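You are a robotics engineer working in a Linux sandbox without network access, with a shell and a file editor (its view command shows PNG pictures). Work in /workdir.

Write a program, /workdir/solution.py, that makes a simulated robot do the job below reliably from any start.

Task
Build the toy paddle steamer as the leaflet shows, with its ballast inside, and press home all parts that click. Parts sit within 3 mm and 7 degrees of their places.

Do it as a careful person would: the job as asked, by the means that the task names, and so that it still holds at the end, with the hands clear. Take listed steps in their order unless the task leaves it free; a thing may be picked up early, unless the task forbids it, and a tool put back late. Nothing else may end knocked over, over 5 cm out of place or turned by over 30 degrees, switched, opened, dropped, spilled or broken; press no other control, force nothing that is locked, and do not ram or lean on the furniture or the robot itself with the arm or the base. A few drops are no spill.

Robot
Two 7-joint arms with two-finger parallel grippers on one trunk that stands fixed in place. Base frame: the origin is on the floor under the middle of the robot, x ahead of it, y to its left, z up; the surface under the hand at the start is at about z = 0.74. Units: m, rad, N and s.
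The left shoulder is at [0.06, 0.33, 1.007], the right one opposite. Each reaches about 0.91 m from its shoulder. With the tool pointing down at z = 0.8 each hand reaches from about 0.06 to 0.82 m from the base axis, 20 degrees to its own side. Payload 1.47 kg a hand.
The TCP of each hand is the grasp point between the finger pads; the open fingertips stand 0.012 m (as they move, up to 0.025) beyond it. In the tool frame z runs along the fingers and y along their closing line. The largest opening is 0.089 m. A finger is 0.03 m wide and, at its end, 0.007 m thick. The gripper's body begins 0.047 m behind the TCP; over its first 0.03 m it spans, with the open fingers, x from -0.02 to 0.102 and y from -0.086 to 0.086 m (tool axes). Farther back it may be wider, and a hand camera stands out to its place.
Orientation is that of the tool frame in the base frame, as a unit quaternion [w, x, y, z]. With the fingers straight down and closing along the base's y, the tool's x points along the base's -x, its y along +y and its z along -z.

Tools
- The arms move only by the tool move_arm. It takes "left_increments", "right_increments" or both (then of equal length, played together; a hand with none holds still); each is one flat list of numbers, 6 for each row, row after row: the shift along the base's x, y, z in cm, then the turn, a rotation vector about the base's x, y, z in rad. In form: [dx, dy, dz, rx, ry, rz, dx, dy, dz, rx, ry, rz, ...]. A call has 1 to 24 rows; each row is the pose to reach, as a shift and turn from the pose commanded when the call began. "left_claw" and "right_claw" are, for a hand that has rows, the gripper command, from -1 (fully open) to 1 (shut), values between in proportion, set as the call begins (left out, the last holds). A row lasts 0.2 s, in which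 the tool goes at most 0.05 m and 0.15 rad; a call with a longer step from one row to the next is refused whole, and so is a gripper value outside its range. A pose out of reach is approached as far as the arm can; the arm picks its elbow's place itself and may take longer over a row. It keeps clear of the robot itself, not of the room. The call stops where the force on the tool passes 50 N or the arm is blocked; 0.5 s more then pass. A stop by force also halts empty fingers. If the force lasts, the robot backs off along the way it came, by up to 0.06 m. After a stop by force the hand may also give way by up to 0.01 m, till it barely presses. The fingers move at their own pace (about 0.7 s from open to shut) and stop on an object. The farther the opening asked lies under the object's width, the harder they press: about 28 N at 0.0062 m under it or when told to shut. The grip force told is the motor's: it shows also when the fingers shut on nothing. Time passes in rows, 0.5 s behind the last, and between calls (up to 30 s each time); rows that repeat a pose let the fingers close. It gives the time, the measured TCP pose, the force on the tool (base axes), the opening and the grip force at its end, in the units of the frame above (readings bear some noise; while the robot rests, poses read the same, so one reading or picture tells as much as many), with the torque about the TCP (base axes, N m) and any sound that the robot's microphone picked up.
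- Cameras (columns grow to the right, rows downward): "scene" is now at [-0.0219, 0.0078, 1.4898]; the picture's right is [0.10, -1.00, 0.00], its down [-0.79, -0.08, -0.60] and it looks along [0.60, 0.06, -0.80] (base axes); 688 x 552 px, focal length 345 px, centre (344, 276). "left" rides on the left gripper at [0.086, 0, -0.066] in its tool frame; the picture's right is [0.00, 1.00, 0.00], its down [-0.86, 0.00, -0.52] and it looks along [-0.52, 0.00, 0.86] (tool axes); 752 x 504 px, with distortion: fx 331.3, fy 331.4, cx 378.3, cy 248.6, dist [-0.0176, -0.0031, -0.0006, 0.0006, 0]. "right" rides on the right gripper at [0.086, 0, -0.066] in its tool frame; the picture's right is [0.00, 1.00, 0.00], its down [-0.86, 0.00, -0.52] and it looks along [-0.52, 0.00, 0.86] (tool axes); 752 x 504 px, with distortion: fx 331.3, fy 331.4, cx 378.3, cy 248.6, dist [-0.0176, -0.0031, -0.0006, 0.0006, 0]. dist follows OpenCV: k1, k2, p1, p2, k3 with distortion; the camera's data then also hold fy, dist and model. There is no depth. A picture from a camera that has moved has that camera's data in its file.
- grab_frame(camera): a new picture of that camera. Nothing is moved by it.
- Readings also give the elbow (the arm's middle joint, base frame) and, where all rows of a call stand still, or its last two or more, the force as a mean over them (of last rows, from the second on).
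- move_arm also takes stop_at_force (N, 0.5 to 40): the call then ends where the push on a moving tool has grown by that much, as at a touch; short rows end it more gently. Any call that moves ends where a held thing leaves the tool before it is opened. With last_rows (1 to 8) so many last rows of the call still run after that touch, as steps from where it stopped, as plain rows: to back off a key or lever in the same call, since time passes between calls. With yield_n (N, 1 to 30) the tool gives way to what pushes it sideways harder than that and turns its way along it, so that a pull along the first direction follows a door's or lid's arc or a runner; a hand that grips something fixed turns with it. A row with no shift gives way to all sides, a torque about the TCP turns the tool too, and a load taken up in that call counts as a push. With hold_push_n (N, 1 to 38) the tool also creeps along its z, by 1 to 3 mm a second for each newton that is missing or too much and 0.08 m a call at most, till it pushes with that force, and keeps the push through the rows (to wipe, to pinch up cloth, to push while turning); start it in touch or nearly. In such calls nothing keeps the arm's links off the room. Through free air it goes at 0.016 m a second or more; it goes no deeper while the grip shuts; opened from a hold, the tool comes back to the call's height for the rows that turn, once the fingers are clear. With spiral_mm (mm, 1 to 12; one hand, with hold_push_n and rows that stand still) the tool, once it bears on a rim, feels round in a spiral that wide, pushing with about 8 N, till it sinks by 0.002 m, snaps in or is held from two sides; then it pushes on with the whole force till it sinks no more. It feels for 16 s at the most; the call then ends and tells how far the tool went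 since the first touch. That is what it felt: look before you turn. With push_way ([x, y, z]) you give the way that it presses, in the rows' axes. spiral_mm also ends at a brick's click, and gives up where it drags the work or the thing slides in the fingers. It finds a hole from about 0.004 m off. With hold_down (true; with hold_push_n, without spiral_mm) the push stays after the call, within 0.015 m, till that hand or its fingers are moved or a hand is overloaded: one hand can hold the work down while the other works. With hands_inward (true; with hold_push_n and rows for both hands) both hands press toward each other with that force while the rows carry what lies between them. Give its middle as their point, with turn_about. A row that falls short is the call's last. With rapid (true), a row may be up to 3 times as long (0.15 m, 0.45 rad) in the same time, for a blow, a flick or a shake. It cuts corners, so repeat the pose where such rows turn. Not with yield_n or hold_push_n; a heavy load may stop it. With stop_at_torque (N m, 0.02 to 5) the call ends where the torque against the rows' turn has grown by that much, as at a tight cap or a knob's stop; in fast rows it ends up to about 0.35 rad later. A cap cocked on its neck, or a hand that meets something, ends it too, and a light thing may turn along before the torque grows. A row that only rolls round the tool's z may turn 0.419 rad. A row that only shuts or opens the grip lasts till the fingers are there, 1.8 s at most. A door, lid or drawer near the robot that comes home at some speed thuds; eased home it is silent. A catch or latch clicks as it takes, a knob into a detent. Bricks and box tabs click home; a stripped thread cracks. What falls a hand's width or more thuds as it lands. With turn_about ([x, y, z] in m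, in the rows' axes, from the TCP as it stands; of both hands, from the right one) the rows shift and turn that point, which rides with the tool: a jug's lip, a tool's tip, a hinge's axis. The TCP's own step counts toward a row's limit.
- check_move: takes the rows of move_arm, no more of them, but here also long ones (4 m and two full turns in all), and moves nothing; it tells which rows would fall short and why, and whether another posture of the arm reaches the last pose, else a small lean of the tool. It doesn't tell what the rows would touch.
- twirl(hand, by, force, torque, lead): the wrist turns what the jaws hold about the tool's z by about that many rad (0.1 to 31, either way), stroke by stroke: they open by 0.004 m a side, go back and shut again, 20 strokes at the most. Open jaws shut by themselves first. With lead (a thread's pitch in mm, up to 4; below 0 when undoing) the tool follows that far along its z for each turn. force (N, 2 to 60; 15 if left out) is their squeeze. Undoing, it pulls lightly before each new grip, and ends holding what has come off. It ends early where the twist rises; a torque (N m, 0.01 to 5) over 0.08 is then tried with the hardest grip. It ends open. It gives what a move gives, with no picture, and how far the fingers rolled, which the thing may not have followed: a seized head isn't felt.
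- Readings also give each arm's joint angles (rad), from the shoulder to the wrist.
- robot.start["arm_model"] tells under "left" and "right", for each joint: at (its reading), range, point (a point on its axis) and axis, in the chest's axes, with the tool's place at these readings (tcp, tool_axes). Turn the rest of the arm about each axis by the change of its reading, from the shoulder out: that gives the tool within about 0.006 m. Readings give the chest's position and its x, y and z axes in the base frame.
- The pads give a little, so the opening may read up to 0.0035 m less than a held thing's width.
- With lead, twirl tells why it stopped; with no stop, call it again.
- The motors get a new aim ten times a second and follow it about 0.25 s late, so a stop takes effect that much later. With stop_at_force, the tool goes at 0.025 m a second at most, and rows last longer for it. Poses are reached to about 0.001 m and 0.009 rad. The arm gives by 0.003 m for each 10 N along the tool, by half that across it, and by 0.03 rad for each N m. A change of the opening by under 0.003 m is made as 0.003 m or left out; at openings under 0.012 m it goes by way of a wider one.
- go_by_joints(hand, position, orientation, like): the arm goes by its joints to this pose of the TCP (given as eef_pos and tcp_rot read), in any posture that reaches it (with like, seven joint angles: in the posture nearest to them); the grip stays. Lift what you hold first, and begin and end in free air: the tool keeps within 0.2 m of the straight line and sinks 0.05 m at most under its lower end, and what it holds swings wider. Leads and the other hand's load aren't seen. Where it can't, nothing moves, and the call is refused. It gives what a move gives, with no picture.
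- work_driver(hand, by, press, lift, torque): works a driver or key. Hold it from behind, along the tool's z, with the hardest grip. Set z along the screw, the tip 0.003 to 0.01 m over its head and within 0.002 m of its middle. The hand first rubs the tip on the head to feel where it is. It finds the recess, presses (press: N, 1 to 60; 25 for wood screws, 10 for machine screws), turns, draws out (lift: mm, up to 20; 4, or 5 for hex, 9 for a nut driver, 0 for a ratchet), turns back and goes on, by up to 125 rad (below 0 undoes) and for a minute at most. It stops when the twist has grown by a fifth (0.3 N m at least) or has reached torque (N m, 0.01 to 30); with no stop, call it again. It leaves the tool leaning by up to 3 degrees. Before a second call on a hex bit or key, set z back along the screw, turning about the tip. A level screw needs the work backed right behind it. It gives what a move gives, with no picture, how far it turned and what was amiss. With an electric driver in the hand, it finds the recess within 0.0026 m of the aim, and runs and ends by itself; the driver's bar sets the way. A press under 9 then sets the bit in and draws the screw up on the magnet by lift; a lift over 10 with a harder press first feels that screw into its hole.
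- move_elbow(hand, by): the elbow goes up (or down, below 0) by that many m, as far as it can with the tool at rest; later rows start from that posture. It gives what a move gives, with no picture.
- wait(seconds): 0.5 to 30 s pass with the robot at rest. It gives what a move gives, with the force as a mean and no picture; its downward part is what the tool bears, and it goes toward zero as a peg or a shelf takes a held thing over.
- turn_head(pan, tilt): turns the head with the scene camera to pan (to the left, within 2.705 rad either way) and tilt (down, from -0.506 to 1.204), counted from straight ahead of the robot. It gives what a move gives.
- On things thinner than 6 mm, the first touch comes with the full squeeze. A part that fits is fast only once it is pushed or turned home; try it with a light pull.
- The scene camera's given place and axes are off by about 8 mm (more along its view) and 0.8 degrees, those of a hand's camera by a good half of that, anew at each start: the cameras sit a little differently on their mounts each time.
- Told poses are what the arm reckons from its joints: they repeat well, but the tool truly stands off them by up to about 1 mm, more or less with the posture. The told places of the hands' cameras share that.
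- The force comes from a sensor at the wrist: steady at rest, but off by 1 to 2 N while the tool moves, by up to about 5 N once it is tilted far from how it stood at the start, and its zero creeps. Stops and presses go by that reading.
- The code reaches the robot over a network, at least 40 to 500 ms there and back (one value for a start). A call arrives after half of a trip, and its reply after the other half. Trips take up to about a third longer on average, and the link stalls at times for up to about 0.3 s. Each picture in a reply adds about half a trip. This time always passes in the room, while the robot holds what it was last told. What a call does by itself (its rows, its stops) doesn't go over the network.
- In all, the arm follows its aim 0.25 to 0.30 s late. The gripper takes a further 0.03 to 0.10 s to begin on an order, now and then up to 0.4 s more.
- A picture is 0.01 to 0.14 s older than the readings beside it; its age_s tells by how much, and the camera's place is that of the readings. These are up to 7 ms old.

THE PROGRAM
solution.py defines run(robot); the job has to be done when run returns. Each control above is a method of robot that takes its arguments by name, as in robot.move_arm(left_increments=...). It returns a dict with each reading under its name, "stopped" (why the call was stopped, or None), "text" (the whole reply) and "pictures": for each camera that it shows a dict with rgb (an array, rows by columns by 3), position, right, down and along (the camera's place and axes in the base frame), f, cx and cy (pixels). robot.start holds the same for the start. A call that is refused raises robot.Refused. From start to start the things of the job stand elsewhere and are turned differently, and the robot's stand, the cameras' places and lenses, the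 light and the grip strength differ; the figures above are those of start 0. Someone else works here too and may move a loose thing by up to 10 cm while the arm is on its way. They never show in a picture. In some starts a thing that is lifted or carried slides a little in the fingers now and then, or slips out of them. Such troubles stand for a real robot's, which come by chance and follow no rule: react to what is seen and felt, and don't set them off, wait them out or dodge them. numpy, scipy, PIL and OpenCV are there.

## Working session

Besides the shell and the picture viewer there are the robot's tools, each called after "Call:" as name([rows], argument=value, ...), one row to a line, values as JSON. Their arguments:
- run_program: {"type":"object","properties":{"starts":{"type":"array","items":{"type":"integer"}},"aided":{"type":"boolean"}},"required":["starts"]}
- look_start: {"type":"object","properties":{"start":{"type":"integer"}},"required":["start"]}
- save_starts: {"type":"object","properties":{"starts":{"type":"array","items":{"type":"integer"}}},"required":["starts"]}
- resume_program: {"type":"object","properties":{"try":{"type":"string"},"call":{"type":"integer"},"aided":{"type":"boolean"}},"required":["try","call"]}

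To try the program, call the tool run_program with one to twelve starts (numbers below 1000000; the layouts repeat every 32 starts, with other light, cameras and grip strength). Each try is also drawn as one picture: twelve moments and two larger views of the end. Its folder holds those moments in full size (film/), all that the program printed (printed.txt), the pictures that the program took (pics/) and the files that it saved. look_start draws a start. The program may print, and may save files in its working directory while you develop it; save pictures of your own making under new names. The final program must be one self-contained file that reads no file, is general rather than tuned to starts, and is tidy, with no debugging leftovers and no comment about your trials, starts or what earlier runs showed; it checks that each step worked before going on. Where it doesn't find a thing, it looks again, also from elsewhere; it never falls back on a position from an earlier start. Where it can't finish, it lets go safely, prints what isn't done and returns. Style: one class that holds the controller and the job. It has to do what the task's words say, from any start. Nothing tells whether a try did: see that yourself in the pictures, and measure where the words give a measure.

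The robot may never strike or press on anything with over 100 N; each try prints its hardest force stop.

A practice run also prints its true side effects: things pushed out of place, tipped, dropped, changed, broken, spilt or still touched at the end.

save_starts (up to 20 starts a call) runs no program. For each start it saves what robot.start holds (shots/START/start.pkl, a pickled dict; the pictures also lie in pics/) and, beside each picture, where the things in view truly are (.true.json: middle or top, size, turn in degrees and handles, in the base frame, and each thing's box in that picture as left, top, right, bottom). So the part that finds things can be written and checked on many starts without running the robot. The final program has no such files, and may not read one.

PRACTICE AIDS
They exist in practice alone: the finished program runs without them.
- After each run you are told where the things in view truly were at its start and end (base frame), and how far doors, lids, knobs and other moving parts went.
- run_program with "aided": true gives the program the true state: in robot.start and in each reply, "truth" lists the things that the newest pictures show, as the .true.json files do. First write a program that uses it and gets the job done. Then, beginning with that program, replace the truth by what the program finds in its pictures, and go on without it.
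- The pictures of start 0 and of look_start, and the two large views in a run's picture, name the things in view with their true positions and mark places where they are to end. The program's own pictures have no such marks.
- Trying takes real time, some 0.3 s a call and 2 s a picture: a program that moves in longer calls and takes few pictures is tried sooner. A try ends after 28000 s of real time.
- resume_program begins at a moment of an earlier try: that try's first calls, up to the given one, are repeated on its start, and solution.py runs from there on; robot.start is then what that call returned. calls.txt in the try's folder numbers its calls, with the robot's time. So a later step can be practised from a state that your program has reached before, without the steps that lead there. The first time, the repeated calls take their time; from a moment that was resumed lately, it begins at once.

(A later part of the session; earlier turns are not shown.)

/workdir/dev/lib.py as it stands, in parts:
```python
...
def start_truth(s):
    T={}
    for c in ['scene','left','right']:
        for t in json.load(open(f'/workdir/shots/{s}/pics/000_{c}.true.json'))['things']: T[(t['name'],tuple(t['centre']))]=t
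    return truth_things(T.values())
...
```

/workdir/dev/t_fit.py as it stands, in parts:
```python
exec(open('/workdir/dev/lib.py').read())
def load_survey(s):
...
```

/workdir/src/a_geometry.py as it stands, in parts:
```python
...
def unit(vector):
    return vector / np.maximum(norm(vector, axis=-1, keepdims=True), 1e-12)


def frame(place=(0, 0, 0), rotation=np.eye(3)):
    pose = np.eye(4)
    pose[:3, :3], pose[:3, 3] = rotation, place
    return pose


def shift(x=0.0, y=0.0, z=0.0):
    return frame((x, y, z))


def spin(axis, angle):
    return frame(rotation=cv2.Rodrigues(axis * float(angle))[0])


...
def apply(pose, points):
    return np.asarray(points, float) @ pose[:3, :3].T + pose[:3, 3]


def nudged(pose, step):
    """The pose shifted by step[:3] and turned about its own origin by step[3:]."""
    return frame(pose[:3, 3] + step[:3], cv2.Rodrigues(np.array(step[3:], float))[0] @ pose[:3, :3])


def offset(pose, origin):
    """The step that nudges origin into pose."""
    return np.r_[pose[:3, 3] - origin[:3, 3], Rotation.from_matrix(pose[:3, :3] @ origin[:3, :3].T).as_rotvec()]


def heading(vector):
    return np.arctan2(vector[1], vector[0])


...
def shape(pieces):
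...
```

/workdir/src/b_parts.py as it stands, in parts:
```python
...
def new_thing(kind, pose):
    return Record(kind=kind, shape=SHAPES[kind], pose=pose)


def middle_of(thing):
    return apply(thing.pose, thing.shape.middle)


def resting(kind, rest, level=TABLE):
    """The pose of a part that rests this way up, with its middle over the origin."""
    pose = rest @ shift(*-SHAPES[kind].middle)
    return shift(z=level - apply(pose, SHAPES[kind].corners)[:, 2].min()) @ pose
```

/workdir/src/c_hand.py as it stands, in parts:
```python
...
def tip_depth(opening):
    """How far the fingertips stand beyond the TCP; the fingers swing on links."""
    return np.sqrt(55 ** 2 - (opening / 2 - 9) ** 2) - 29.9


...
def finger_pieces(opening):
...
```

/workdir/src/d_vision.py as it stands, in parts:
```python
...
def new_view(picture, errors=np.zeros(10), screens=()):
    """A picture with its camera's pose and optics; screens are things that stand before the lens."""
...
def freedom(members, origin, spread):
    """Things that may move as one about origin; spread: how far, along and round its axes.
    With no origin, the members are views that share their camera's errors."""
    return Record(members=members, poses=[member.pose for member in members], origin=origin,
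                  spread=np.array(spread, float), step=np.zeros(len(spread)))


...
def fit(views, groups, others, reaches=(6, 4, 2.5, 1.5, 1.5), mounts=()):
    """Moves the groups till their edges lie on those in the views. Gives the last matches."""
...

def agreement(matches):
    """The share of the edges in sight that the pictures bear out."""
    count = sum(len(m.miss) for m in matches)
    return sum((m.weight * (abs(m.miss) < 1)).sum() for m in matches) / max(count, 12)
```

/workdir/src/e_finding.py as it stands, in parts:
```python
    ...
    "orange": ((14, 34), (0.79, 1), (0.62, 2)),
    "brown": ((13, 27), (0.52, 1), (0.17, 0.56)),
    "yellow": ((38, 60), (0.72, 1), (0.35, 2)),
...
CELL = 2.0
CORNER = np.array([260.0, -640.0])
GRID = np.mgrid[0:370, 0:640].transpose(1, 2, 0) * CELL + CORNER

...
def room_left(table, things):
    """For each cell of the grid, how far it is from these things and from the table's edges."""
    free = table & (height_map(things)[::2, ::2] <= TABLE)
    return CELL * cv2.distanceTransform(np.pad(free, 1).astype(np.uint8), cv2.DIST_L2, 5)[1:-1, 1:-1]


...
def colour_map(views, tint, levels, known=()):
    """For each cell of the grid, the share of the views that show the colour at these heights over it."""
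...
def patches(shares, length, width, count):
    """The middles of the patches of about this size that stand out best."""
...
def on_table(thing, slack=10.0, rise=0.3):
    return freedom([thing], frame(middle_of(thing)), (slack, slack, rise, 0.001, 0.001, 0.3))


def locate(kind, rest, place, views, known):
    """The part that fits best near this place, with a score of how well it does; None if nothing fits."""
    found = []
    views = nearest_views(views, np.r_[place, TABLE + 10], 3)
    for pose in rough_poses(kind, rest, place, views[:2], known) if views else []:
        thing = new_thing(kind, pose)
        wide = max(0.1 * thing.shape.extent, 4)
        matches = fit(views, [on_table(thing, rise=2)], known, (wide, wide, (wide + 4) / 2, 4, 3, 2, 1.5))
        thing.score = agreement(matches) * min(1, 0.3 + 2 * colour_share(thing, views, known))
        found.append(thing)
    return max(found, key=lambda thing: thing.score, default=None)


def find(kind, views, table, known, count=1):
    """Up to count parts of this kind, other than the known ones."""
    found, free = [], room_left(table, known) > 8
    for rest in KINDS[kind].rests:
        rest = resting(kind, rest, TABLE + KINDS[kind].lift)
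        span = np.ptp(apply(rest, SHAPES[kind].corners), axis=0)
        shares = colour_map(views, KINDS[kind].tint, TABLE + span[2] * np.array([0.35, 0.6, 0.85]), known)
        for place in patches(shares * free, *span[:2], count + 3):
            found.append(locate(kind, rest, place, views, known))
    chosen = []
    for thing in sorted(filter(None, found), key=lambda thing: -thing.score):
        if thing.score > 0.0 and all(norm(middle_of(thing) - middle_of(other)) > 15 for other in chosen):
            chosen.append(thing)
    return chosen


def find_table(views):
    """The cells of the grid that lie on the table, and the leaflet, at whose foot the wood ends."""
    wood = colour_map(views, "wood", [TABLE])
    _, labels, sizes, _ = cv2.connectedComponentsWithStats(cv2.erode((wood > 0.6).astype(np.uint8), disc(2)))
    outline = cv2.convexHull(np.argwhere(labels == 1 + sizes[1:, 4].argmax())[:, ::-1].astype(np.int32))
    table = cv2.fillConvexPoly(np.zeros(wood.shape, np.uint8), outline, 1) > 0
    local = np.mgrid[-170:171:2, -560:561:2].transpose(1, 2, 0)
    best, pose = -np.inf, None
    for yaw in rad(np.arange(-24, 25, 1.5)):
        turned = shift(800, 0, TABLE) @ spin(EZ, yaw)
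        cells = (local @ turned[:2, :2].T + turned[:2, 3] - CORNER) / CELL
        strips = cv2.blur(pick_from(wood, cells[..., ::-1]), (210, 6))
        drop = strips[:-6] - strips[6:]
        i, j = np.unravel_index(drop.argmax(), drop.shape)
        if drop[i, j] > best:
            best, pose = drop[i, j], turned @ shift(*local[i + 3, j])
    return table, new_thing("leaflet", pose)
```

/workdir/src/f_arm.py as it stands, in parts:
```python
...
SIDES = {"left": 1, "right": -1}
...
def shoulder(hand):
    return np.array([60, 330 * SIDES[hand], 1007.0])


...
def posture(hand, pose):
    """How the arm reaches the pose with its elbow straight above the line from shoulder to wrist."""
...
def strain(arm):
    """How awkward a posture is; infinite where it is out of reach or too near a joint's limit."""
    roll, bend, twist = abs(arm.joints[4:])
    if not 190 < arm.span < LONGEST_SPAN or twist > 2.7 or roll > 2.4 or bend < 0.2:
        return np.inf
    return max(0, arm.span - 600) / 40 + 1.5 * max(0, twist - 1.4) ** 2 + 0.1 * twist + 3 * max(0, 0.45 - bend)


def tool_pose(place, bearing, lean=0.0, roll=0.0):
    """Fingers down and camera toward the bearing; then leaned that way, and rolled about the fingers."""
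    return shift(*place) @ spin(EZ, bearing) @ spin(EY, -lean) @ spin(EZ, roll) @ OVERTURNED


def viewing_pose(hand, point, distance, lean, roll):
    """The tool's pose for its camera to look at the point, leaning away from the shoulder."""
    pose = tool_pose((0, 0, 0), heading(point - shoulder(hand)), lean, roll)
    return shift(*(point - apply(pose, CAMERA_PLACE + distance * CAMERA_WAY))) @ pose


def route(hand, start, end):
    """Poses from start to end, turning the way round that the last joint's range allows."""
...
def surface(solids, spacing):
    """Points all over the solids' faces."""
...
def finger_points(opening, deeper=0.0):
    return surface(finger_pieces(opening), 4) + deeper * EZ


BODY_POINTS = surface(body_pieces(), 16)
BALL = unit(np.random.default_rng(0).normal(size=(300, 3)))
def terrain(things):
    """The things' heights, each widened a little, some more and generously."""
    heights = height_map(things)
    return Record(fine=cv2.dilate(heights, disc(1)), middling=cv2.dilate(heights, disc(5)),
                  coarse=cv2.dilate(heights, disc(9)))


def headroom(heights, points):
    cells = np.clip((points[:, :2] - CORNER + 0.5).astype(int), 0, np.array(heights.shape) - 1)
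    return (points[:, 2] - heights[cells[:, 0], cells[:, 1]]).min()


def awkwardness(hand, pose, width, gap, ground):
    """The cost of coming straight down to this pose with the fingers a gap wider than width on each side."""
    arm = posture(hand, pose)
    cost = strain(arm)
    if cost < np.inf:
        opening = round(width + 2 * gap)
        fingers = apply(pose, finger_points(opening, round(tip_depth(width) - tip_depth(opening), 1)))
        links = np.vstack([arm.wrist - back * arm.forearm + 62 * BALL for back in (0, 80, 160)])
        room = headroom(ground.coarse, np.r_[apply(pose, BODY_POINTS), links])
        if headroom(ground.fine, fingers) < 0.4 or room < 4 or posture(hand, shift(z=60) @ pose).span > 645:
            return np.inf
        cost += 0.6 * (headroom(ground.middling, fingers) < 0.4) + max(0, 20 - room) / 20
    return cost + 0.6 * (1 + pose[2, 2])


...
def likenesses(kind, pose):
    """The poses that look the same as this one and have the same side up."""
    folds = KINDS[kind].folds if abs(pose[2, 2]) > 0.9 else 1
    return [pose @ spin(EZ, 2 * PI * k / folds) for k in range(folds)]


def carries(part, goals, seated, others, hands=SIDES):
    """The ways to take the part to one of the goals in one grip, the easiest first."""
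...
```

View /tmp/m.png

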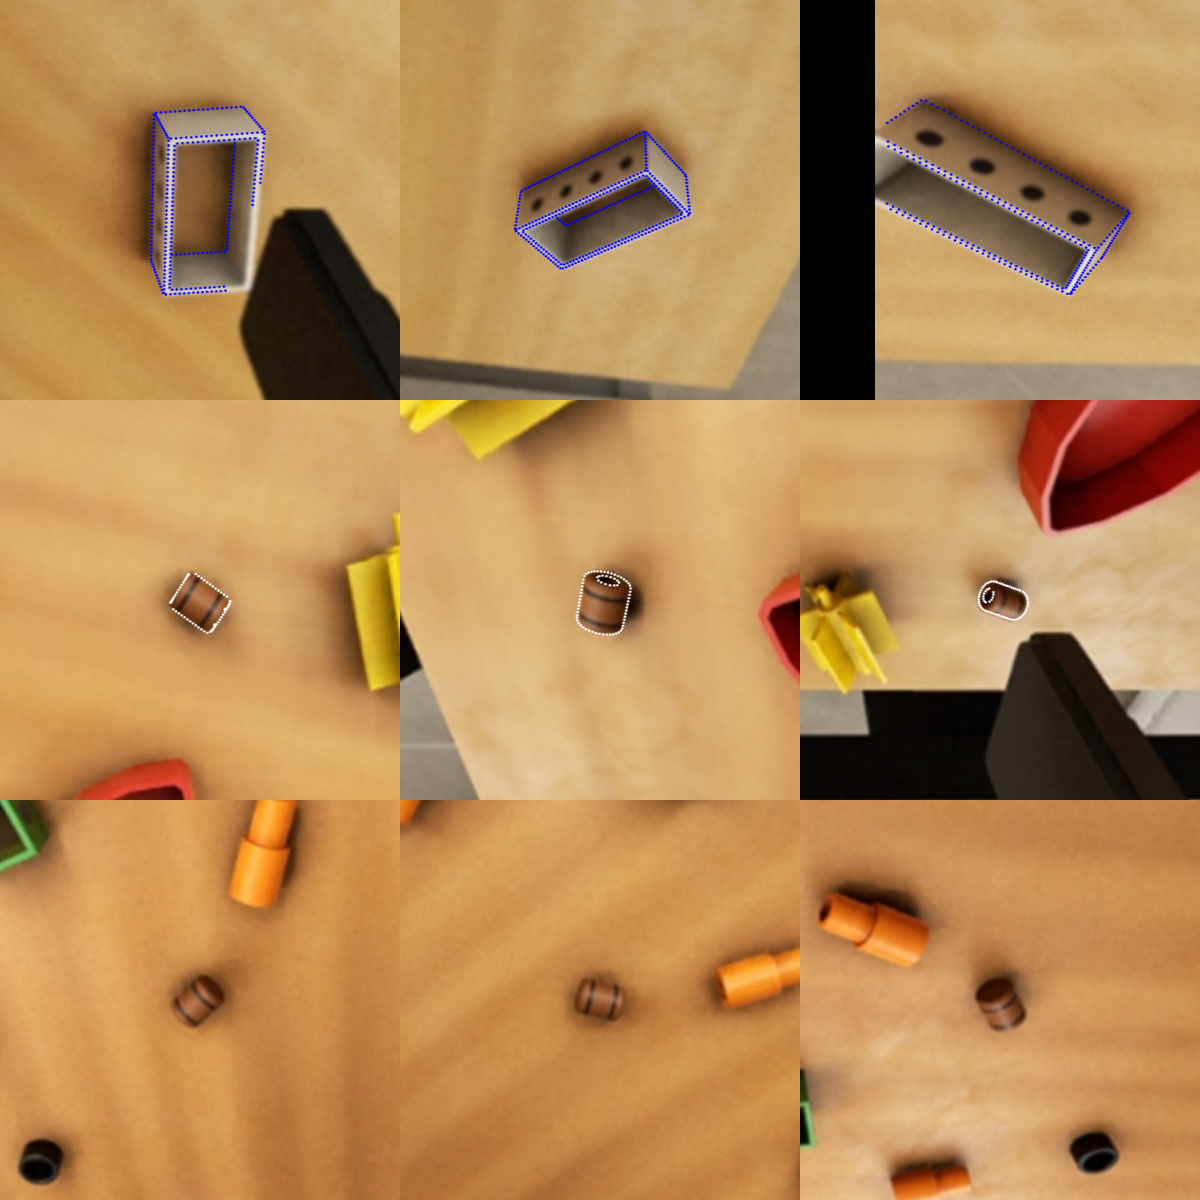

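```bash
cd /workdir && python - <<'EOF'
s=open('src/e_finding.py').read()
a=s.index('def find(kind'); b=s.index('def find_table')
s=s[:a]+'''def find(kind, views, table, known, count):
    """Up to count parts of this kind on the table, other than the known ones."""
    found, free = [], room_left(table, known) > 8
    for rest in KINDS[kind].rests:
        rest = resting(kind, rest, TABLE + KINDS[kind].lift)
        span = np.ptp(apply(rest, SHAPES[kind].corners), axis=0)
        shares = colour_map(views, KINDS[kind].tint, TABLE + span[2] * np.array([0.35, 0.6, 0.85]), known)
        for place in patches(shares * free, *span[:2], 14):
            found = distinct(found + locate(kind, rest, place, views, known))
            if sum(thing.score > 0.7 for thing in found) >= count:
                return found[:count]
    return [thing for thing in found[:count] if thing.score > 0.5]


def distinct(things):
    """The best scoring things, one for each place."""
    chosen = []
    for thing in sorted(things, key=lambda thing: -thing.score):
        if all(norm(middle_of(thing) - middle_of(other)) > 16 for other in chosen):
            chosen.append(thing)
    return chosen


'''+s[b:]
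s=s.replace('''    """The part that fits best near this place, with a score of how well it does; None if nothing fits."""''','''    """The ways that a part fits near this place, each with a score of how well it does."""''')
s=s.replace("    return max(found, key=lambda thing: thing.score, default=None)\n","    return distinct(found)\n")
s=s.replace("agreement(matches) * min(1,","agreement(matches, 0.25 * len(thing.shape.core)) * min(1,")
s=s.replace('(0.17, 0.56)','(0.17, 0.6)').replace("CORNER = np.array([260.0, -640.0])","CORNER = np.array([260.0, -700.0])").replace("np.mgrid[0:370, 0:640]","np.mgrid[0:370, 0:700]")
open('src/e_finding.py','w').write(s)
s=open('src/d_vision.py').read()
s=s.replace('def agreement(matches):','def agreement(matches, least=12):').replace("max(count, 12)","max(count, least)")
open('src/d_vision.py','w').write(s)
EOF
cat > src/h_job.py <<'EOF'


# ---------------------------------------------------------------- the job

def joint(name, kind, base, place, overlap):
    """A part's seat: where it is on its base, and how far the two overlap there."""
    return Record(name=name, kind=kind, base=base, seat=shift(*place), overlap=overlap)


# The leaflet's steps after the hull, in their order.
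STEPS = [
    [joint("ballast", "ballast", "hull", (-16, 0, 3), 7)],
    [joint("paddle wheel", "wheel", "hull", (-140, 0, 29.7), 13)],
    [joint("main deck", "deck", "hull", (0, 0, 28), 7)],
    [joint("long cabin", "cabin", "main deck", (-46.2, 0, 10), 12)],
    [joint("sun deck", "sun deck", "long cabin", (0, 0, 22), 8)],
    [joint("aft funnel", "funnel", "sun deck", (-37, 0, 12), 12),
     joint("fore funnel", "funnel", "sun deck", (-8, 0, 12), 12)],
    [joint("aft band", "band", "aft funnel", (0, 0, 26.1), 20),
     joint("fore band", "band", "fore funnel", (0, 0, 26.1), 20)],
    [joint("wheelhouse", "wheelhouse", "sun deck", (31, 0, 12), 8)],
    [joint("roof", "roof", "wheelhouse", (0, 0, 19), 7)],
    [joint("life ring", "ring", "main deck", (75.8, 0, 10), 16)],
    [joint("port barrel", "barrel", "main deck", (36, 18, 10), 9),
     joint("starboard barrel", "barrel", "main deck", (36, -18, 10), 9)],
    [joint("mast", "mast", "main deck", (75.8, 0, 10.5), 15.5)],
    [joint("mast lamp", "lamp", "mast", (0, 0, 63.5), 10.5)],
]
# Views of the table for the left hand, mirrored for the right: x, y, distance, lean, roll.
SURVEY = [(420, 420, 330, 0.1, 0), (690, 440, 320, 0.55, 0), (720, 120, 320, 0.62, 0),
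          (600, 40, 300, 0.25, 1.6), (450, 80, 330, 0.1, 0), (600, 40, 300, 0.3, -1.6)]
CAMERA_SPREAD = (6, 6, 6, 0.008, 0.008, 0.008, 0.007, 1.5, 1.5, 0.001)


def home(hand):
    place = np.array([480, 470 * SIDES[hand], 1030])
    return tool_pose(place, heading(place - shoulder(hand)))


def steps_between(start, end, length, turn=0.13):
    step = offset(end, start)
    count = int(max(norm(step[:3]) / length, norm(step[3:]) / turn)) + 1
    return [nudged(start, step * k / count) for k in range(1, count + 1)]


def rows_along(poses):
    """The path through the poses in rows that the arm takes at an even pace."""
    fine = [poses[0]] + [pose for start, end in zip(poses, poses[1:]) for pose in steps_between(start, end, 4, 0.015)]
    steps = np.array([offset(end, start) for start, end in zip(fine, fine[1:])])
    laps = np.cumsum(np.maximum(norm(steps[:, :3], axis=1) / 32, norm(steps[:, 3:], axis=1) / 0.12)).astype(int)
    return [fine[i + 1] for i in np.flatnonzero(np.diff(laps))] + [poses[-1]]


@cache
def finger_shape(opening):
    return shape(finger_pieces(opening))


@cache
def part_points(kind):
    return surface(SHAPES[kind].solids, 8)


def seat_poses(kind, seat):
    """All the poses in which a part is right in its seat."""
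    rolls = rad([0, 15, -15, 30, -30]) if kind == "wheel" else [0]
    return [pose @ spin(EY, roll) for pose in likenesses(kind, seat) for roll in rolls]


class Setback(Exception):
    """Something did not go as planned; the step has to be looked at afresh."""


class Shipwright:
    """Works the robot and builds the boat."""

    def __init__(self, robot):
        self.robot = robot
        self.note(robot.start)
        self.aim = dict(self.tool)
        self.errors = {hand: np.zeros(10) for hand in SIDES}
        self.table, self.fixtures, self.loose, self.boat = None, [], [], {}
        self.held = None

    # ------------------------------------------------------------ moving

    def note(self, reply):
        self.reply = reply
        self.tool = {hand: frame(1000 * np.array(reply[f"{hand}_eef_pos"]),
                                 Rotation.from_quat(np.roll(reply[f"{hand}_tcp_rot"], -1)).as_matrix())
                     for hand in SIDES}
        self.opening = {hand: 1000 * reply[f"{hand}_opening"] for hand in SIDES}

    def follow(self, hand, poses, opening=None, **options):
        """Sends the tool through the poses, one a row. Tells whether it got to the last."""
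        if opening is not None:
            options[f"{hand}_claw"] = float(np.clip(1 - 2 * opening / FULL_OPENING, -1, 1))
        for first in range(0, len(poses), 21):
            batch = poses[first:first + 21]
            rows = np.array([offset(pose, self.aim[hand]) for pose in batch]) * (0.1, 0.1, 0.1, 1, 1, 1)
            self.note(self.robot.move_arm(**{f"{hand}_increments": rows.ravel().tolist()}, **options))
            miss = offset(self.tool[hand], batch[-1])
            if self.reply["stopped"] or "now the measured" in self.reply["text"]:
                self.aim[hand] = self.tool[hand]
                if self.reply["stopped"] or norm(miss[:3]) > 4 or norm(miss[3:]) > 0.04:
                    return False
            else:
                self.aim[hand] = nudged(batch[-1], 0.25 * miss * (norm(miss[:3]) < 1.5))
        return True

    def slide(self, hand, target, pace=30.0, **options):
        """Goes straight to the target, pace mm a row."""
        return self.follow(hand, steps_between(self.aim[hand], target, pace), **options)

    def grip(self, hand, opening):
        self.follow(hand, [self.aim[hand]] * 2, opening)

    def things(self, *without):
        return [thing for thing in (*self.fixtures, *self.loose, *self.boat.values())
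                if not any(thing is other for other in without)]

    def bulk(self, hand):
        """Points on the hand and on what it holds, in the tool's frame."""
        load = [apply(self.held.in_tool, part_points(self.held.part.kind))] if self.held else []
        return np.vstack([finger_points(2 * round(self.opening[hand] / 2))[::3], BODY_POINTS, *load])

    def ground(self):
        return terrain(self.things(self.held and self.held.part))

    def travel(self, hand, target):
        """Goes to the target, over everything that is in the way."""
        path, ground, bulk = route(hand, self.aim[hand], target), self.ground(), self.bulk(hand)
        needed = np.array([pose[2, 3] + max(0, 16 - headroom(ground.coarse, np.r_[apply(pose, bulk), links(hand, pose)]))
                           for pose in path])
        needed = np.maximum(needed, np.where(needed > [pose[2, 3] for pose in path], needed, 0)[
            np.clip(np.arange(len(path)) + [[-1], [1]], 0, len(path) - 1)].max(0))
        heights = np.minimum(np.maximum.accumulate(needed), np.maximum.accumulate(needed[::-1])[::-1])
        high = [shift(z=height - pose[2, 3]) @ pose for height, pose in zip(heights, path)]
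        rows = rows_along([path[0], high[0]]) + rows_along(high) + rows_along([high[-1], target])
        if not self.follow(hand, rows):
            raise Setback(f"the {hand} arm did not get where it was sent")

    def rest(self, hand):
        """Takes the hand out of the way and sets its elbow upright."""
        target = home(hand)
        if norm(offset(self.aim[hand], target)) > 5:
            self.travel(hand, target)
        joints = posture(hand, target).joints
        if abs(self.reply[f"{hand}_joint angles"] - joints).max() > 0.25:
            self.note(self.robot.go_by_joints(hand=hand, position=(target[:3, 3] / 1000).tolist(), like=joints.tolist(),
                                              orientation=np.roll(Rotation.from_matrix(target[:3, :3]).as_quat(), 1).tolist()))
            self.aim[hand] = self.tool[hand]

    def use(self, hand):
        """Makes room for this hand."""
        for other in SIDES:
            if other != hand:
                self.rest(other)

    # ------------------------------------------------------------ looking

    def look(self, hand):
        picture = self.robot.grab_frame(camera=hand)["pictures"][hand]
        fingers = Record(shape=finger_shape(round(self.opening[hand])), pose=self.tool[hand])
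        view = new_view(picture, self.errors[hand], [fingers])
        view.hand = hand
        return view

    def survey(self):
        views = []
        for hand, side in SIDES.items():
            self.use(hand)
            self.rest(hand)
            for x, y, distance, lean, roll in SURVEY:
                self.travel(hand, viewing_pose(hand, np.array([x, side * y, TABLE]), distance, lean, side * roll))
                views.append(self.look(hand))
        return views

    def calibrate(self, views, things, reaches):
        """Fits the things and the cameras' errors to the views together."""
        cameras = {hand: freedom([view for view in views if view.hand == hand], None, CAMERA_SPREAD) for hand in SIDES}
        for hand, camera in cameras.items():
            camera.step = self.errors[hand]
        fit(views, [on_table(thing) for thing in things], things, reaches, cameras.values())
        self.errors = {hand: camera.step for hand, camera in cameras.items()}

    def take_stock(self):
        """Finds the table, the leaflet and all parts, and learns how the cameras sit."""
        views = self.survey()
        self.table, leaflet = find_table(views)
        self.fixtures = [leaflet]
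        hulls = distinct(sum((find("hull", [view], self.table, self.fixtures, 1) for view in views[3::6]), []))
        self.boat["hull"] = hulls[0]
        self.calibrate(views, hulls[:1], (16, 16, 12, 12, 9, 9, 6, 6, 4, 4, 2.5))
        for _ in range(2):
            for kind, sort in KINDS.items():
                missing = sort.count - sum(thing.kind == kind for thing in self.things())
                if missing:
                    self.loose += find(kind, views, self.table, self.things(), missing)
            self.calibrate(views, self.things(leaflet), (6, 4, 4, 2.5, 2.5, 1.5, 1.5))
        for mast in [thing for thing in self.loose if thing.kind == "mast"]:
            self.fixtures.append(new_thing("holder", shift(*mast.pose[:2, 3], TABLE)))
        return views

    def refit(self, view, thing):
        """Fits a thing that should still be where it was last seen."""
        pose = thing.pose
        matches = fit([view], [on_table(thing, 3, 0.5)], self.things(), (9, 6, 4, 2.5, 1.5, 1.5))
        thing.score = agreement(matches, 0.15 * len(thing.shape.core))
        if thing.score < 0.45:
            thing.pose = pose
            raise Setback(f"the {thing.kind} is not where it was")

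    # ------------------------------------------------------------ handling

    def pick(self, part, way):
        hand, grip = way.hand, way.grip
        self.use(hand)
        self.rest(hand)
        self.grip(hand, grip.width + 2 * way.gap)
        in_part = inv(part.pose) @ way.start @ grip.tool
        self.travel(hand, shift(z=50) @ part.pose @ in_part)
        self.refit(self.look(hand), part)
        grasp = part.pose @ in_part
        self.slide(hand, shift(z=40) @ grasp)
        if not self.slide(hand, grasp, 4, stop_at_force=8) and self.tool[hand][2, 3] > grasp[2, 3] + 1.5:
            raise Setback(f"the fingers met something over the {part.kind}")
        self.grip(hand, 0)
        if not -5 < self.opening[hand] - grip.width < 2:
            raise Setback(f"the fingers missed the {part.kind}")
        in_tool = inv(self.tool[hand]) @ part.pose @ in_part @ inv(grip.tool)
        in_tool = shift(y=(inv(grip.tool) - in_tool)[1, 3]) @ frame(in_tool[:3, 3], grip.tool[:3, :3].T)
        self.held = Record(hand=hand, part=part, grip=grip, in_tool=in_tool, taken=in_tool)
        self.slide(hand, shift(z=20) @ self.aim[hand], 5)

    def sight(self, step):
        """Looks at the held part and at its seat from both sides, and fits them."""
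        held, base = self.held, self.boat[step.base]
        hand, ground, views = held.hand, self.ground(), []
        target = shift(z=step.overlap + 12) @ base.pose @ held.on_base @ inv(held.in_tool)
        across = unit(target[:3, 1] * (1, 1, 0))
        reach = np.ptp(apply(held.in_tool, held.part.shape.corners)[:, 1]) / 2 + 14
        for side in (1, -1):
            pose = shift(*(side * reach * across)) @ target
            self.travel(hand, shift(z=max(0, 10 - headroom(ground.middling, apply(pose, self.bulk(hand))))) @ pose)
            views.append(self.look(hand))
            views[-1].tool = self.tool[hand]
        self.fit_held(views)
        self.fit_boat(views, base)
        return views

    def fit_held(self, views):
        held = self.held
        riding = [Record(**vars(view)) for view in views]
        for view in riding:
            view.pose, view.screens = inv(view.tool) @ view.pose, [Record(shape=view.screens[0].shape, pose=np.eye(4))]
        part = new_thing(held.part.kind, held.taken)
        hold = shift(*apply(held.taken, apply(held.grip.tool, (0, 0, tip_depth(held.grip.width) - 6))))
        matches = fit(riding, [freedom([part], hold, (1.5, 0.3, 1.0, 0.006, 0.03, 0.006))], [], (10, 7, 5, 3, 2, 1.5))
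        held.in_tool, held.score = part.pose, agreement(matches)
        for view in views:
            view.screens.append(new_thing(part.kind, view.tool @ part.pose))

    def fit_boat(self, views, base):
        fixed = [part for part in self.boat.values() if part.kind != "wheel"]
        others = self.things(self.held and self.held.part)
        matches = fit(views, [freedom(fixed, shift(*base.pose[:3, 3]), (5, 5, 0.7, 0.003, 0.003, 0.05))], others,
                      (12, 8, 5, 3, 2, 1.5))
        self.boat_score = agreement(matches)
        fit(views, [freedom([base], base.pose, (0.4, 0.4, 0.3, 0.002, 0.002, 0.005))], others, (2.5, 1.5, 1.5))

    def plan(self, choices):
        """The easiest way to bring a loose part to one of these seats."""
        ways = []
        for step in choices:
            goals = seat_poses(step.kind, self.boat[step.base].pose @ step.seat)
            for part in self.loose:
                if part.kind == step.kind:
                    for way in carries(part, goals, True, self.things(part))[:1]:
                        way.step, way.part = step, part
                        ways.append(way)
        return min(ways, key=lambda way: way.cost, default=None)


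def run(robot):
    Shipwright(robot).build()
EOF
python - <<'EOF'
s=open('/workdir/src/f_arm.py').read()
s=s.replace('''def awkwardness(''','''def links(hand, pose):
    """Points round the wrist and the forearm."""
    arm = posture(hand, pose)
    return np.vstack([arm.wrist - back * arm.forearm + 62 * BALL for back in (0, 80, 160)])


def awkwardness(''').replace('''        links = np.vstack([arm.wrist - back * arm.forearm + 62 * BALL for back in (0, 80, 160)])
''','').replace("BODY_POINTS), links])","BODY_POINTS), links(hand, pose)])").replace('''    arm = posture(hand, pose)
    cost = strain(arm)
''','''    cost = strain(posture(hand, pose))
''')
open('/workdir/src/f_arm.py','w').write(s)
s=open('/workdir/dev/lib.py').read()
s=s.replace("[a-g]_","[a-h]_")
open('/workdir/dev/lib.py','w').write(s)
EOF
cat > dev/t_plan.py <<'EOF'
exec(open('/workdir/dev/lib.py').read())
np.set_printoptions(suppress=True,linewidth=200,precision=2)
for h,sd in SIDES.items():
    for x,y,d,l,r in SURVEY:
        P=viewing_pose(h,np.array([x,sd*y,TABLE]),d,l,sd*r); a=posture(h,P)
        if sd>0 and not sys.argv[2:]: print(P[:3,3],round(a.span),a.joints)
def desc(w):
    A=w.start@w.grip.tool; B=w.goal@w.grip.tool
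    return f"{w.hand[0]} c{w.cost:.1f} t{np.degrees(np.arccos(-A[2,2])):.0f}/{np.degrees(np.arccos(-B[2,2])):.0f} q{posture(w.hand,A).joints[6]:.1f}/{posture(w.hand,B).joints[6]:.1f}"
LEAF={1:(813,38,1.5),2:(848,31,3),3:(801,-48,1.5),5:(822,0,0),7:(896,147,3),8:(826,24,0),9:(826,-26,0),12:(920,-28,9),14:(858,62,10.5),15:(785,-81,-10.5),0:(795,77,0)}
def layout(s):
    TH=load_survey(s)[1] if os.path.exists(f'/workdir/runs/006_start{s}') else start_truth(s)
    S=Shipwright.__new__(Shipwright); S.held=None
    x,y,a=LEAF.get(s,(880,30,0)); S.fixtures=[new_thing('leaflet',shift(x,y,TABLE)@spin(EZ,rad(a)))]
    S.boat={'hull':[t for t in TH if t.kind=='hull'][0]}; S.loose=[t for t in TH if t.kind!='hull']
    S.fixtures+=[new_thing('holder',shift(*t.pose[:2,3],TABLE)) for t in TH if t.kind=='mast']
    return S
N=__name__;__name__='x'; exec(open('/workdir/dev/t_fit.py').read())
if N=='__main__':
  for s in map(int,sys.argv[1].split(',')):
    S=layout(s); out=[]; t0=time.time()
    for ch in STEPS:
        ch=list(ch)
        while ch:
            w=S.plan(ch); P=[t for t in S.loose if t.kind==ch[0].kind]
            if w: st,p=w.step,w.part; out.append(st.kind+' '+desc(w))
            else: st=ch[0]; p=P[0] if P else None; out.append(st.kind.upper()+(' NONE '+str(middle_of(p)[:2].round()) if p else ' ?'))
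            S.loose=[t for t in S.loose if t is not p]; ch=[c for c in ch if c is not st]
            S.boat[st.name]=new_thing(st.kind,S.boat[st.base].pose@st.seat)
    H=S.boat['hull'].pose
    print(s,round(time.time()-t0),'hull',H[:2,3].round(),round(np.degrees(heading(H[:3,0]))),'; '.join(out),flush=True)
EOF
export OMP_NUM_THREADS=1 OPENBLAS_NUM_THREADS=1; (python dev/t_plan.py 0,1,2,3,4,5,6,7 > /tmp/a.txt 2>&1 & python dev/t_plan.py 8,9,10,11,12,13,14,15 x > /tmp/b.txt 2>&1; wait); cat /tmp/a.txt /tmp/b.txt
```

```text
[480.88 435.22 963.73] 386 [-0.24 -0.18  0.    2.28  0.    0.95 -0.  ]
[649.86 432.99 958.75] 423 [-0.17  0.14  0.    2.13  0.    0.32 -0.  ]
[666.68 136.96 955.37] 444 [ 0.31  0.24  0.    2.04  0.    0.23 -0.  ]
[589.46 124.23 924.25] 455 [0.36 0.2  0.   1.99 0.05 0.7  1.43]
[502.83  46.13 963.73] 468 [ 0.57  0.12  0.    1.94  0.    0.99 -0.  ]
[515.9    6.59 921.57] 433 [ 0.63  0.16  0.    2.09 -0.07  0.6  -1.41]
0 5 hull [558.  14.] -95 ballast l c2.2 t0/0 q-0.5/0.5; wheel l c1.1 t0/0 q-1.2/-1.3; deck l c3.0 t0/0 q-0.2/-1.1; cabin l c1.8 t20/20 q-0.0/-0.9; sun deck l c2.3 t10/10 q-1.4/-1.0; funnel r c3.7 t20/70 q0.8/-0.9; funnel r c5.2 t40/50 q0.5/-2.1; band r c1.1 t0/0 q0.1/-0.5; band r c1.1 t0/0 q-0.1/-0.8; wheelhouse l c1.5 t10/10 q-0.7/-1.0; roof l c1.8 t0/0 q1.3/-1.1; ring r c2.4 t0/0 q0.0/0.1; BARREL NONE [ 482. -318.]; BARREL NONE [702. -47.]; mast r c0.0 t0/0 q0.1/0.1; LAMP ?
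1 5 hull [525.  43.] -97 ballast r c2.5 t0/0 q0.6/0.8; wheel l c1.1 t20/20 q0.1/0.1; deck l c2.4 t0/0 q0.3/-1.2; cabin l c1.8 t20/20 q0.4/-0.9; sun deck l c2.0 t0/0 q-0.7/-1.2; funnel r c4.3 t20/70 q-1.6/-0.9; FUNNEL NONE [405.  65.]; band r c1.1 t0/0 q0.1/-0.4; band r c1.1 t0/0 q-0.1/-0.7; wheelhouse l c1.5 t10/10 q-1.2/-1.0; roof r c1.8 t10/10 q-1.3/-0.7; ring l c2.4 t0/0 q-0.1/0.0; barrel r c4.8 t10/80 q1.4/-2.4; barrel l c5.2 t10/80 q-0.6/2.6; mast r c0.0 t0/0 q-0.0/-0.1; LAMP ?
2 6 hull [603.  98.] -70 ballast l c2.2 t0/0 q0.1/0.7; wheel l c1.0 t0/0 q-1.2/-1.0; deck l c3.1 t0/0 q-1.5/-0.8; cabin l c1.9 t20/20 q-1.0/-0.7; sun deck l c2.0 t0/0 q1.0/-0.9; funnel l c3.3 t20/70 q1.4/0.3; funnel l c4.6 t30/60 q-0.9/-0.8; band l c1.1 t0/0 q0.0/-0.6; band l c1.1 t0/0 q-0.1/-0.9; wheelhouse l c1.1 t20/20 q-1.1/-0.7; roof r c2.2 t10/10 q0.9/-1.4; ring r c2.4 t0/0 q0.1/-0.1; barrel l c5.2 t10/80 q-0.9/2.5; BARREL NONE [ 630. -103.]; mast r c0.0 t0/0 q-0.1/-0.1; LAMP ?
3 7 hull [593.  55.] 154 ballast r c2.3 t0/0 q1.2/-0.5; wheel r c1.3 t10/18 q0.7/-0.5; DECK NONE [710. 324.]; cabin l c1.9 t0/0 q-1.3/0.0; SUN DECK NONE [412. 417.]; funnel r c2.9 t10/80 q0.8/-2.3; funnel r c4.9 t30/60 q-0.7/2.1; band r c1.6 t0/0 q-0.1/1.3; band r c1.6 t10/10 q0.2/0.5; wheelhouse r c1.6 t0/0 q1.4/1.1; roof r c1.7 t0/0 q0.1/1.1; ring r c2.5 t0/0 q-0.1/-0.1; barrel l c4.6 t10/80 q-1.1/2.4; BARREL NONE [ 534. -394.]; mast r c0.0 t0/0 q-0.1/-0.1; LAMP ?
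4 5 hull [564.  -8.] -90 ballast l c2.4 t0/0 q1.6/0.6; wheel l c1.1 t20/25 q-0.1/0.0; deck l c2.5 t0/0 q-1.4/-1.0; cabin l c1.9 t20/20 q1.0/-0.8; sun deck l c2.1 t10/10 q-1.1/-0.9; funnel r c3.1 t10/80 q0.5/2.4; FUNNEL NONE [702.  69.]; band l c1.1 t0/0 q0.1/-0.8; band r c1.6 t10/10 q0.1/-0.4; wheelhouse r c0.8 t10/10 q-0.1/-0.9; roof r c1.9 t10/10 q-1.5/-0.9; ring r c3.3 t0/0 q-0.1/-0.1; BARREL NONE [ 443. -390.]; BARREL NONE [484.  59.]; mast r c0.0 t0/0 q0.0/-0.1; LAMP ?
5 6 hull [667.   2.] -34 ballast l c2.3 t0/0 q0.3/1.5; wheel l c0.9 t0/0 q-0.7/-0.1; DECK NONE [760. 424.]; cabin l c1.8 t10/10 q-0.5/-0.1; sun deck l c1.9 t0/0 q0.6/-0.1; funnel r c3.0 t10/80 q0.4/2.4; funnel r c5.5 t30/60 q-2.1/0.9; band r c1.1 t0/0 q0.0/1.2; band r c1.6 t10/10 q0.1/0.7; wheelhouse r c1.6 t10/10 q1.5/1.3; roof l c1.7 t10/10 q1.2/-0.1; ring r c3.6 t20/20 q-0.7/-0.5; BARREL NONE [ 726. -201.]; BARREL NONE [ 672. -292.]; mast r c0.1 t20/20 q-0.4/-0.1; LAMP ?
6 5 hull [571.  81.] 78 ballast l c2.2 t0/0 q0.9/0.3; wheel l c1.1 t0/0 q1.4/-1.1; deck l c2.8 t0/0 q-0.0/1.8; cabin l c1.9 t20/20 q1.0/-0.9; sun deck l c2.3 t10/10 q0.6/1.7; funnel l c3.2 t10/80 q-0.8/2.4; funnel r c5.1 t30/60 q-1.8/0.7; band r c1.1 t0/0 q-0.0/-0.5; band r c1.1 t0/0 q-0.1/-0.8; wheelhouse r c1.5 t0/0 q0.7/-0.7; roof l c1.7 t0/0 q0.2/-1.3; ring l c2.4 t0/0 q-0.0/0.1; barrel r c4.7 t10/80 q-1.8/2.4; BARREL NONE [ 652. -119.]; mast r c0.1 t10/10 q-1.0/-0.1; LAMP ?
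7 7 hull [732. 149.] -4 ballast l c2.4 t0/0 q-0.9/-1.4; wheel l c1.0 t0/0 q1.4/0.2; deck l c2.4 t0/0 q-0.2/0.2; cabin l c1.9 t10/10 q1.2/0.3; sun deck l c1.8 t0/0 q-0.2/0.2; funnel r c2.9 t10/80 q-0.8/2.2; funnel l c6.3 t40/50 q2.1/-1.0; band l c2.2 t20/20 q0.2/0.3; band r c2.7 t40/40 q-0.7/-1.7; wheelhouse l c1.6 t0/0 q-0.4/0.2; roof l c1.9 t10/10 q0.8/0.2; RING NONE [ 677. -235.]; BARREL NONE [730. -44.]; BARREL NONE [786.  29.]; MAST NONE [ 778. -304.]; LAMP ?
8 6 hull [610. -66.] -177 ballast l c2.7 t0/0 q-1.4/-0.9; wheel r c1.4 t10/18 q0.7/-1.4; deck l c4.3 t10/10 q0.0/0.8; cabin l c2.3 t10/10 q-1.8/0.7; sun deck l c2.5 t10/10 q1.8/0.7; funnel r c5.3 t30/60 q-1.5/-0.8; FUNNEL NONE [749. 147.]; band r c1.0 t0/0 q-0.0/0.1; band r c1.6 t0/0 q-0.1/0.3; wheelhouse r c1.3 t10/10 q0.0/0.3; roof l c2.5 t10/10 q-1.4/0.8; ring r c2.5 t0/0 q0.1/-0.1; barrel r c4.7 t10/80 q1.4/2.4; barrel r c5.7 t10/80 q-1.9/-2.6; mast r c0.2 t20/20 q0.1/1.2; LAMP ?
9 5 hull [599. -83.] -93 ballast l c2.3 t0/0 q-1.1/0.6; wheel l c1.0 t0/0 q-0.6/-1.2; deck l c2.4 t0/0 q-0.1/-1.0; cabin l c2.0 t0/0 q0.8/-1.0; sun deck l c2.1 t10/10 q0.5/-1.2; funnel r c4.0 t20/70 q0.7/-0.8; FUNNEL NONE [ 829. -337.]; band r c1.1 t0/0 q-0.1/-0.7; band r c1.4 t0/0 q0.1/-1.0; wheelhouse l c1.5 t0/0 q-0.3/-1.0; roof r c1.7 t0/0 q-0.5/-1.1; ring r c2.4 t0/0 q0.1/0.1; BARREL NONE [ 539. -480.]; BARREL NONE [719. -80.]; mast r c0.0 t0/0 q-0.0/0.1; LAMP ?
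10 8 hull [578. 183.] 168 ballast l c2.3 t0/0 q-0.5/-1.5; wheel l c1.0 t0/0 q1.4/0.1; deck l c2.4 t0/0 q1.2/0.1; cabin l c1.9 t10/10 q1.0/0.1; sun deck l c2.0 t0/0 q1.6/0.1; funnel r c3.5 t20/70 q0.4/1.0; funnel r c4.7 t40/50 q-0.6/1.8; band l c1.0 t0/0 q0.1/0.1; band r c2.8 t40/40 q-0.1/-1.6; wheelhouse l c1.5 t0/0 q0.7/0.1; roof l c1.7 t0/0 q1.0/0.1; ring l c2.5 t0/0 q0.1/-0.4; barrel l c7.9 t10/80 q-2.5/-2.6; BARREL NONE [591. -56.]; mast l c0.0 t0/0 q-0.0/0.1; LAMP ?
11 5 hull [596. -23.] 76 ballast l c2.2 t0/0 q-0.3/0.4; wheel r c1.0 t0/0 q-0.4/-1.0; deck l c2.6 t0/0 q-1.3/-1.2; cabin l c1.9 t0/0 q-0.1/-1.2; sun deck r c2.1 t10/10 q-0.1/-1.1; funnel r c3.5 t20/70 q-1.6/0.6; funnel r c5.6 t30/60 q-2.1/-0.8; band r c1.1 t0/0 q-0.0/-0.7; band l c1.1 t0/0 q-0.1/-1.2; wheelhouse r c0.9 t0/0 q-0.9/-0.8; roof r c1.7 t10/10 q-0.0/-0.7; ring r c2.5 t0/0 q-0.4/0.1; barrel r c4.5 t10/80 q1.3/2.4; BARREL NONE [ 402. -134.]; mast r c0.0 t10/10 q0.0/0.1; LAMP ?
12 8 hull [676.  54.] -15 ballast l c2.3 t0/0 q-0.3/-1.4; wheel l c0.9 t0/0 q-1.0/0.2; deck l c3.8 t10/10 q-0.9/0.2; cabin l c2.5 t10/10 q1.2/0.1; sun deck l c4.4 t10/10 q-2.4/0.2; funnel r c3.1 t10/80 q1.3/2.4; funnel r c6.6 t30/60 q2.2/-0.9; band r c1.2 t0/0 q-0.0/0.6; band r c1.7 t10/10 q1.2/0.7; wheelhouse r c1.7 t20/20 q-0.7/1.1; roof l c1.6 t0/0 q-0.6/0.2; ring r c4.6 t20/20 q-1.2/0.3; barrel r c4.5 t10/80 q-1.6/-2.3; BARREL NONE [ 742. -209.]; mast r c0.4 t30/30 q-1.4/0.4; LAMP ?
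13 5 hull [566.  56.] -92 ballast l c2.2 t0/0 q0.2/0.4; wheel l c1.1 t20/20 q0.0/0.2; deck l c2.6 t0/0 q-1.5/-1.1; cabin l c1.8 t20/20 q-0.0/-0.9; sun deck l c2.3 t10/10 q0.7/1.7; funnel r c3.1 t10/80 q-0.7/2.2; funnel r c5.1 t30/60 q-1.0/0.9; band l c1.1 t0/0 q-0.0/-0.9; band l c1.1 t0/0 q-0.1/-1.2; wheelhouse r c1.5 t0/0 q0.5/-0.9; roof r c2.1 t10/10 q0.9/-1.0; ring r c2.4 t0/0 q0.1/0.1; barrel l c5.0 t10/80 q-1.4/2.5; BARREL NONE [665.  57.]; mast r c0.0 t0/0 q-0.1/0.1; LAMP ?
14 6 hull [620. 112.] -90 ballast l c2.3 t0/0 q1.4/0.3; wheel l c1.1 t20/20 q-0.1/0.1; deck l c5.0 t10/10 q2.0/-1.1; cabin l c1.8 t20/20 q0.2/-1.0; sun deck l c2.3 t10/10 q1.6/-1.1; FUNNEL NONE [746.  52.]; FUNNEL NONE [739. 163.]; band l c1.1 t0/0 q0.1/-1.0; band r c2.2 t30/30 q-1.4/-0.9; wheelhouse l c0.8 t10/10 q-0.3/-1.1; roof l c1.8 t0/0 q0.8/-1.2; ring r c2.4 t0/0 q0.0/0.1; barrel l c5.2 t10/80 q1.0/2.5; BARREL NONE [693. -56.]; mast r c0.0 t0/0 q-0.0/0.1; LAMP ?
15 5 hull [523. -82.] -129 ballast l c2.2 t0/0 q-0.2/0.0; wheel r c0.9 t0/0 q-0.6/-0.3; deck l c2.5 t0/0 q-0.0/-1.6; cabin r c1.8 t10/10 q-0.5/-0.5; sun deck l c2.1 t0/0 q-0.9/-1.6; funnel l c3.2 t10/80 q0.5/-2.4; funnel r c5.3 t30/60 q1.4/0.6; band r c1.0 t0/0 q0.0/-0.3; band r c1.1 t0/0 q-0.1/-0.4; wheelhouse r c1.4 t10/10 q-0.5/-0.3; roof r c1.7 t0/0 q-0.6/-0.4; ring r c2.6 t0/0 q-0.0/0.1; barrel r c6.0 t10/80 q0.6/2.7; BARREL NONE [ 690. -228.]; mast r c0.0 t0/0 q0.1/0.1; LAMP ?
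```

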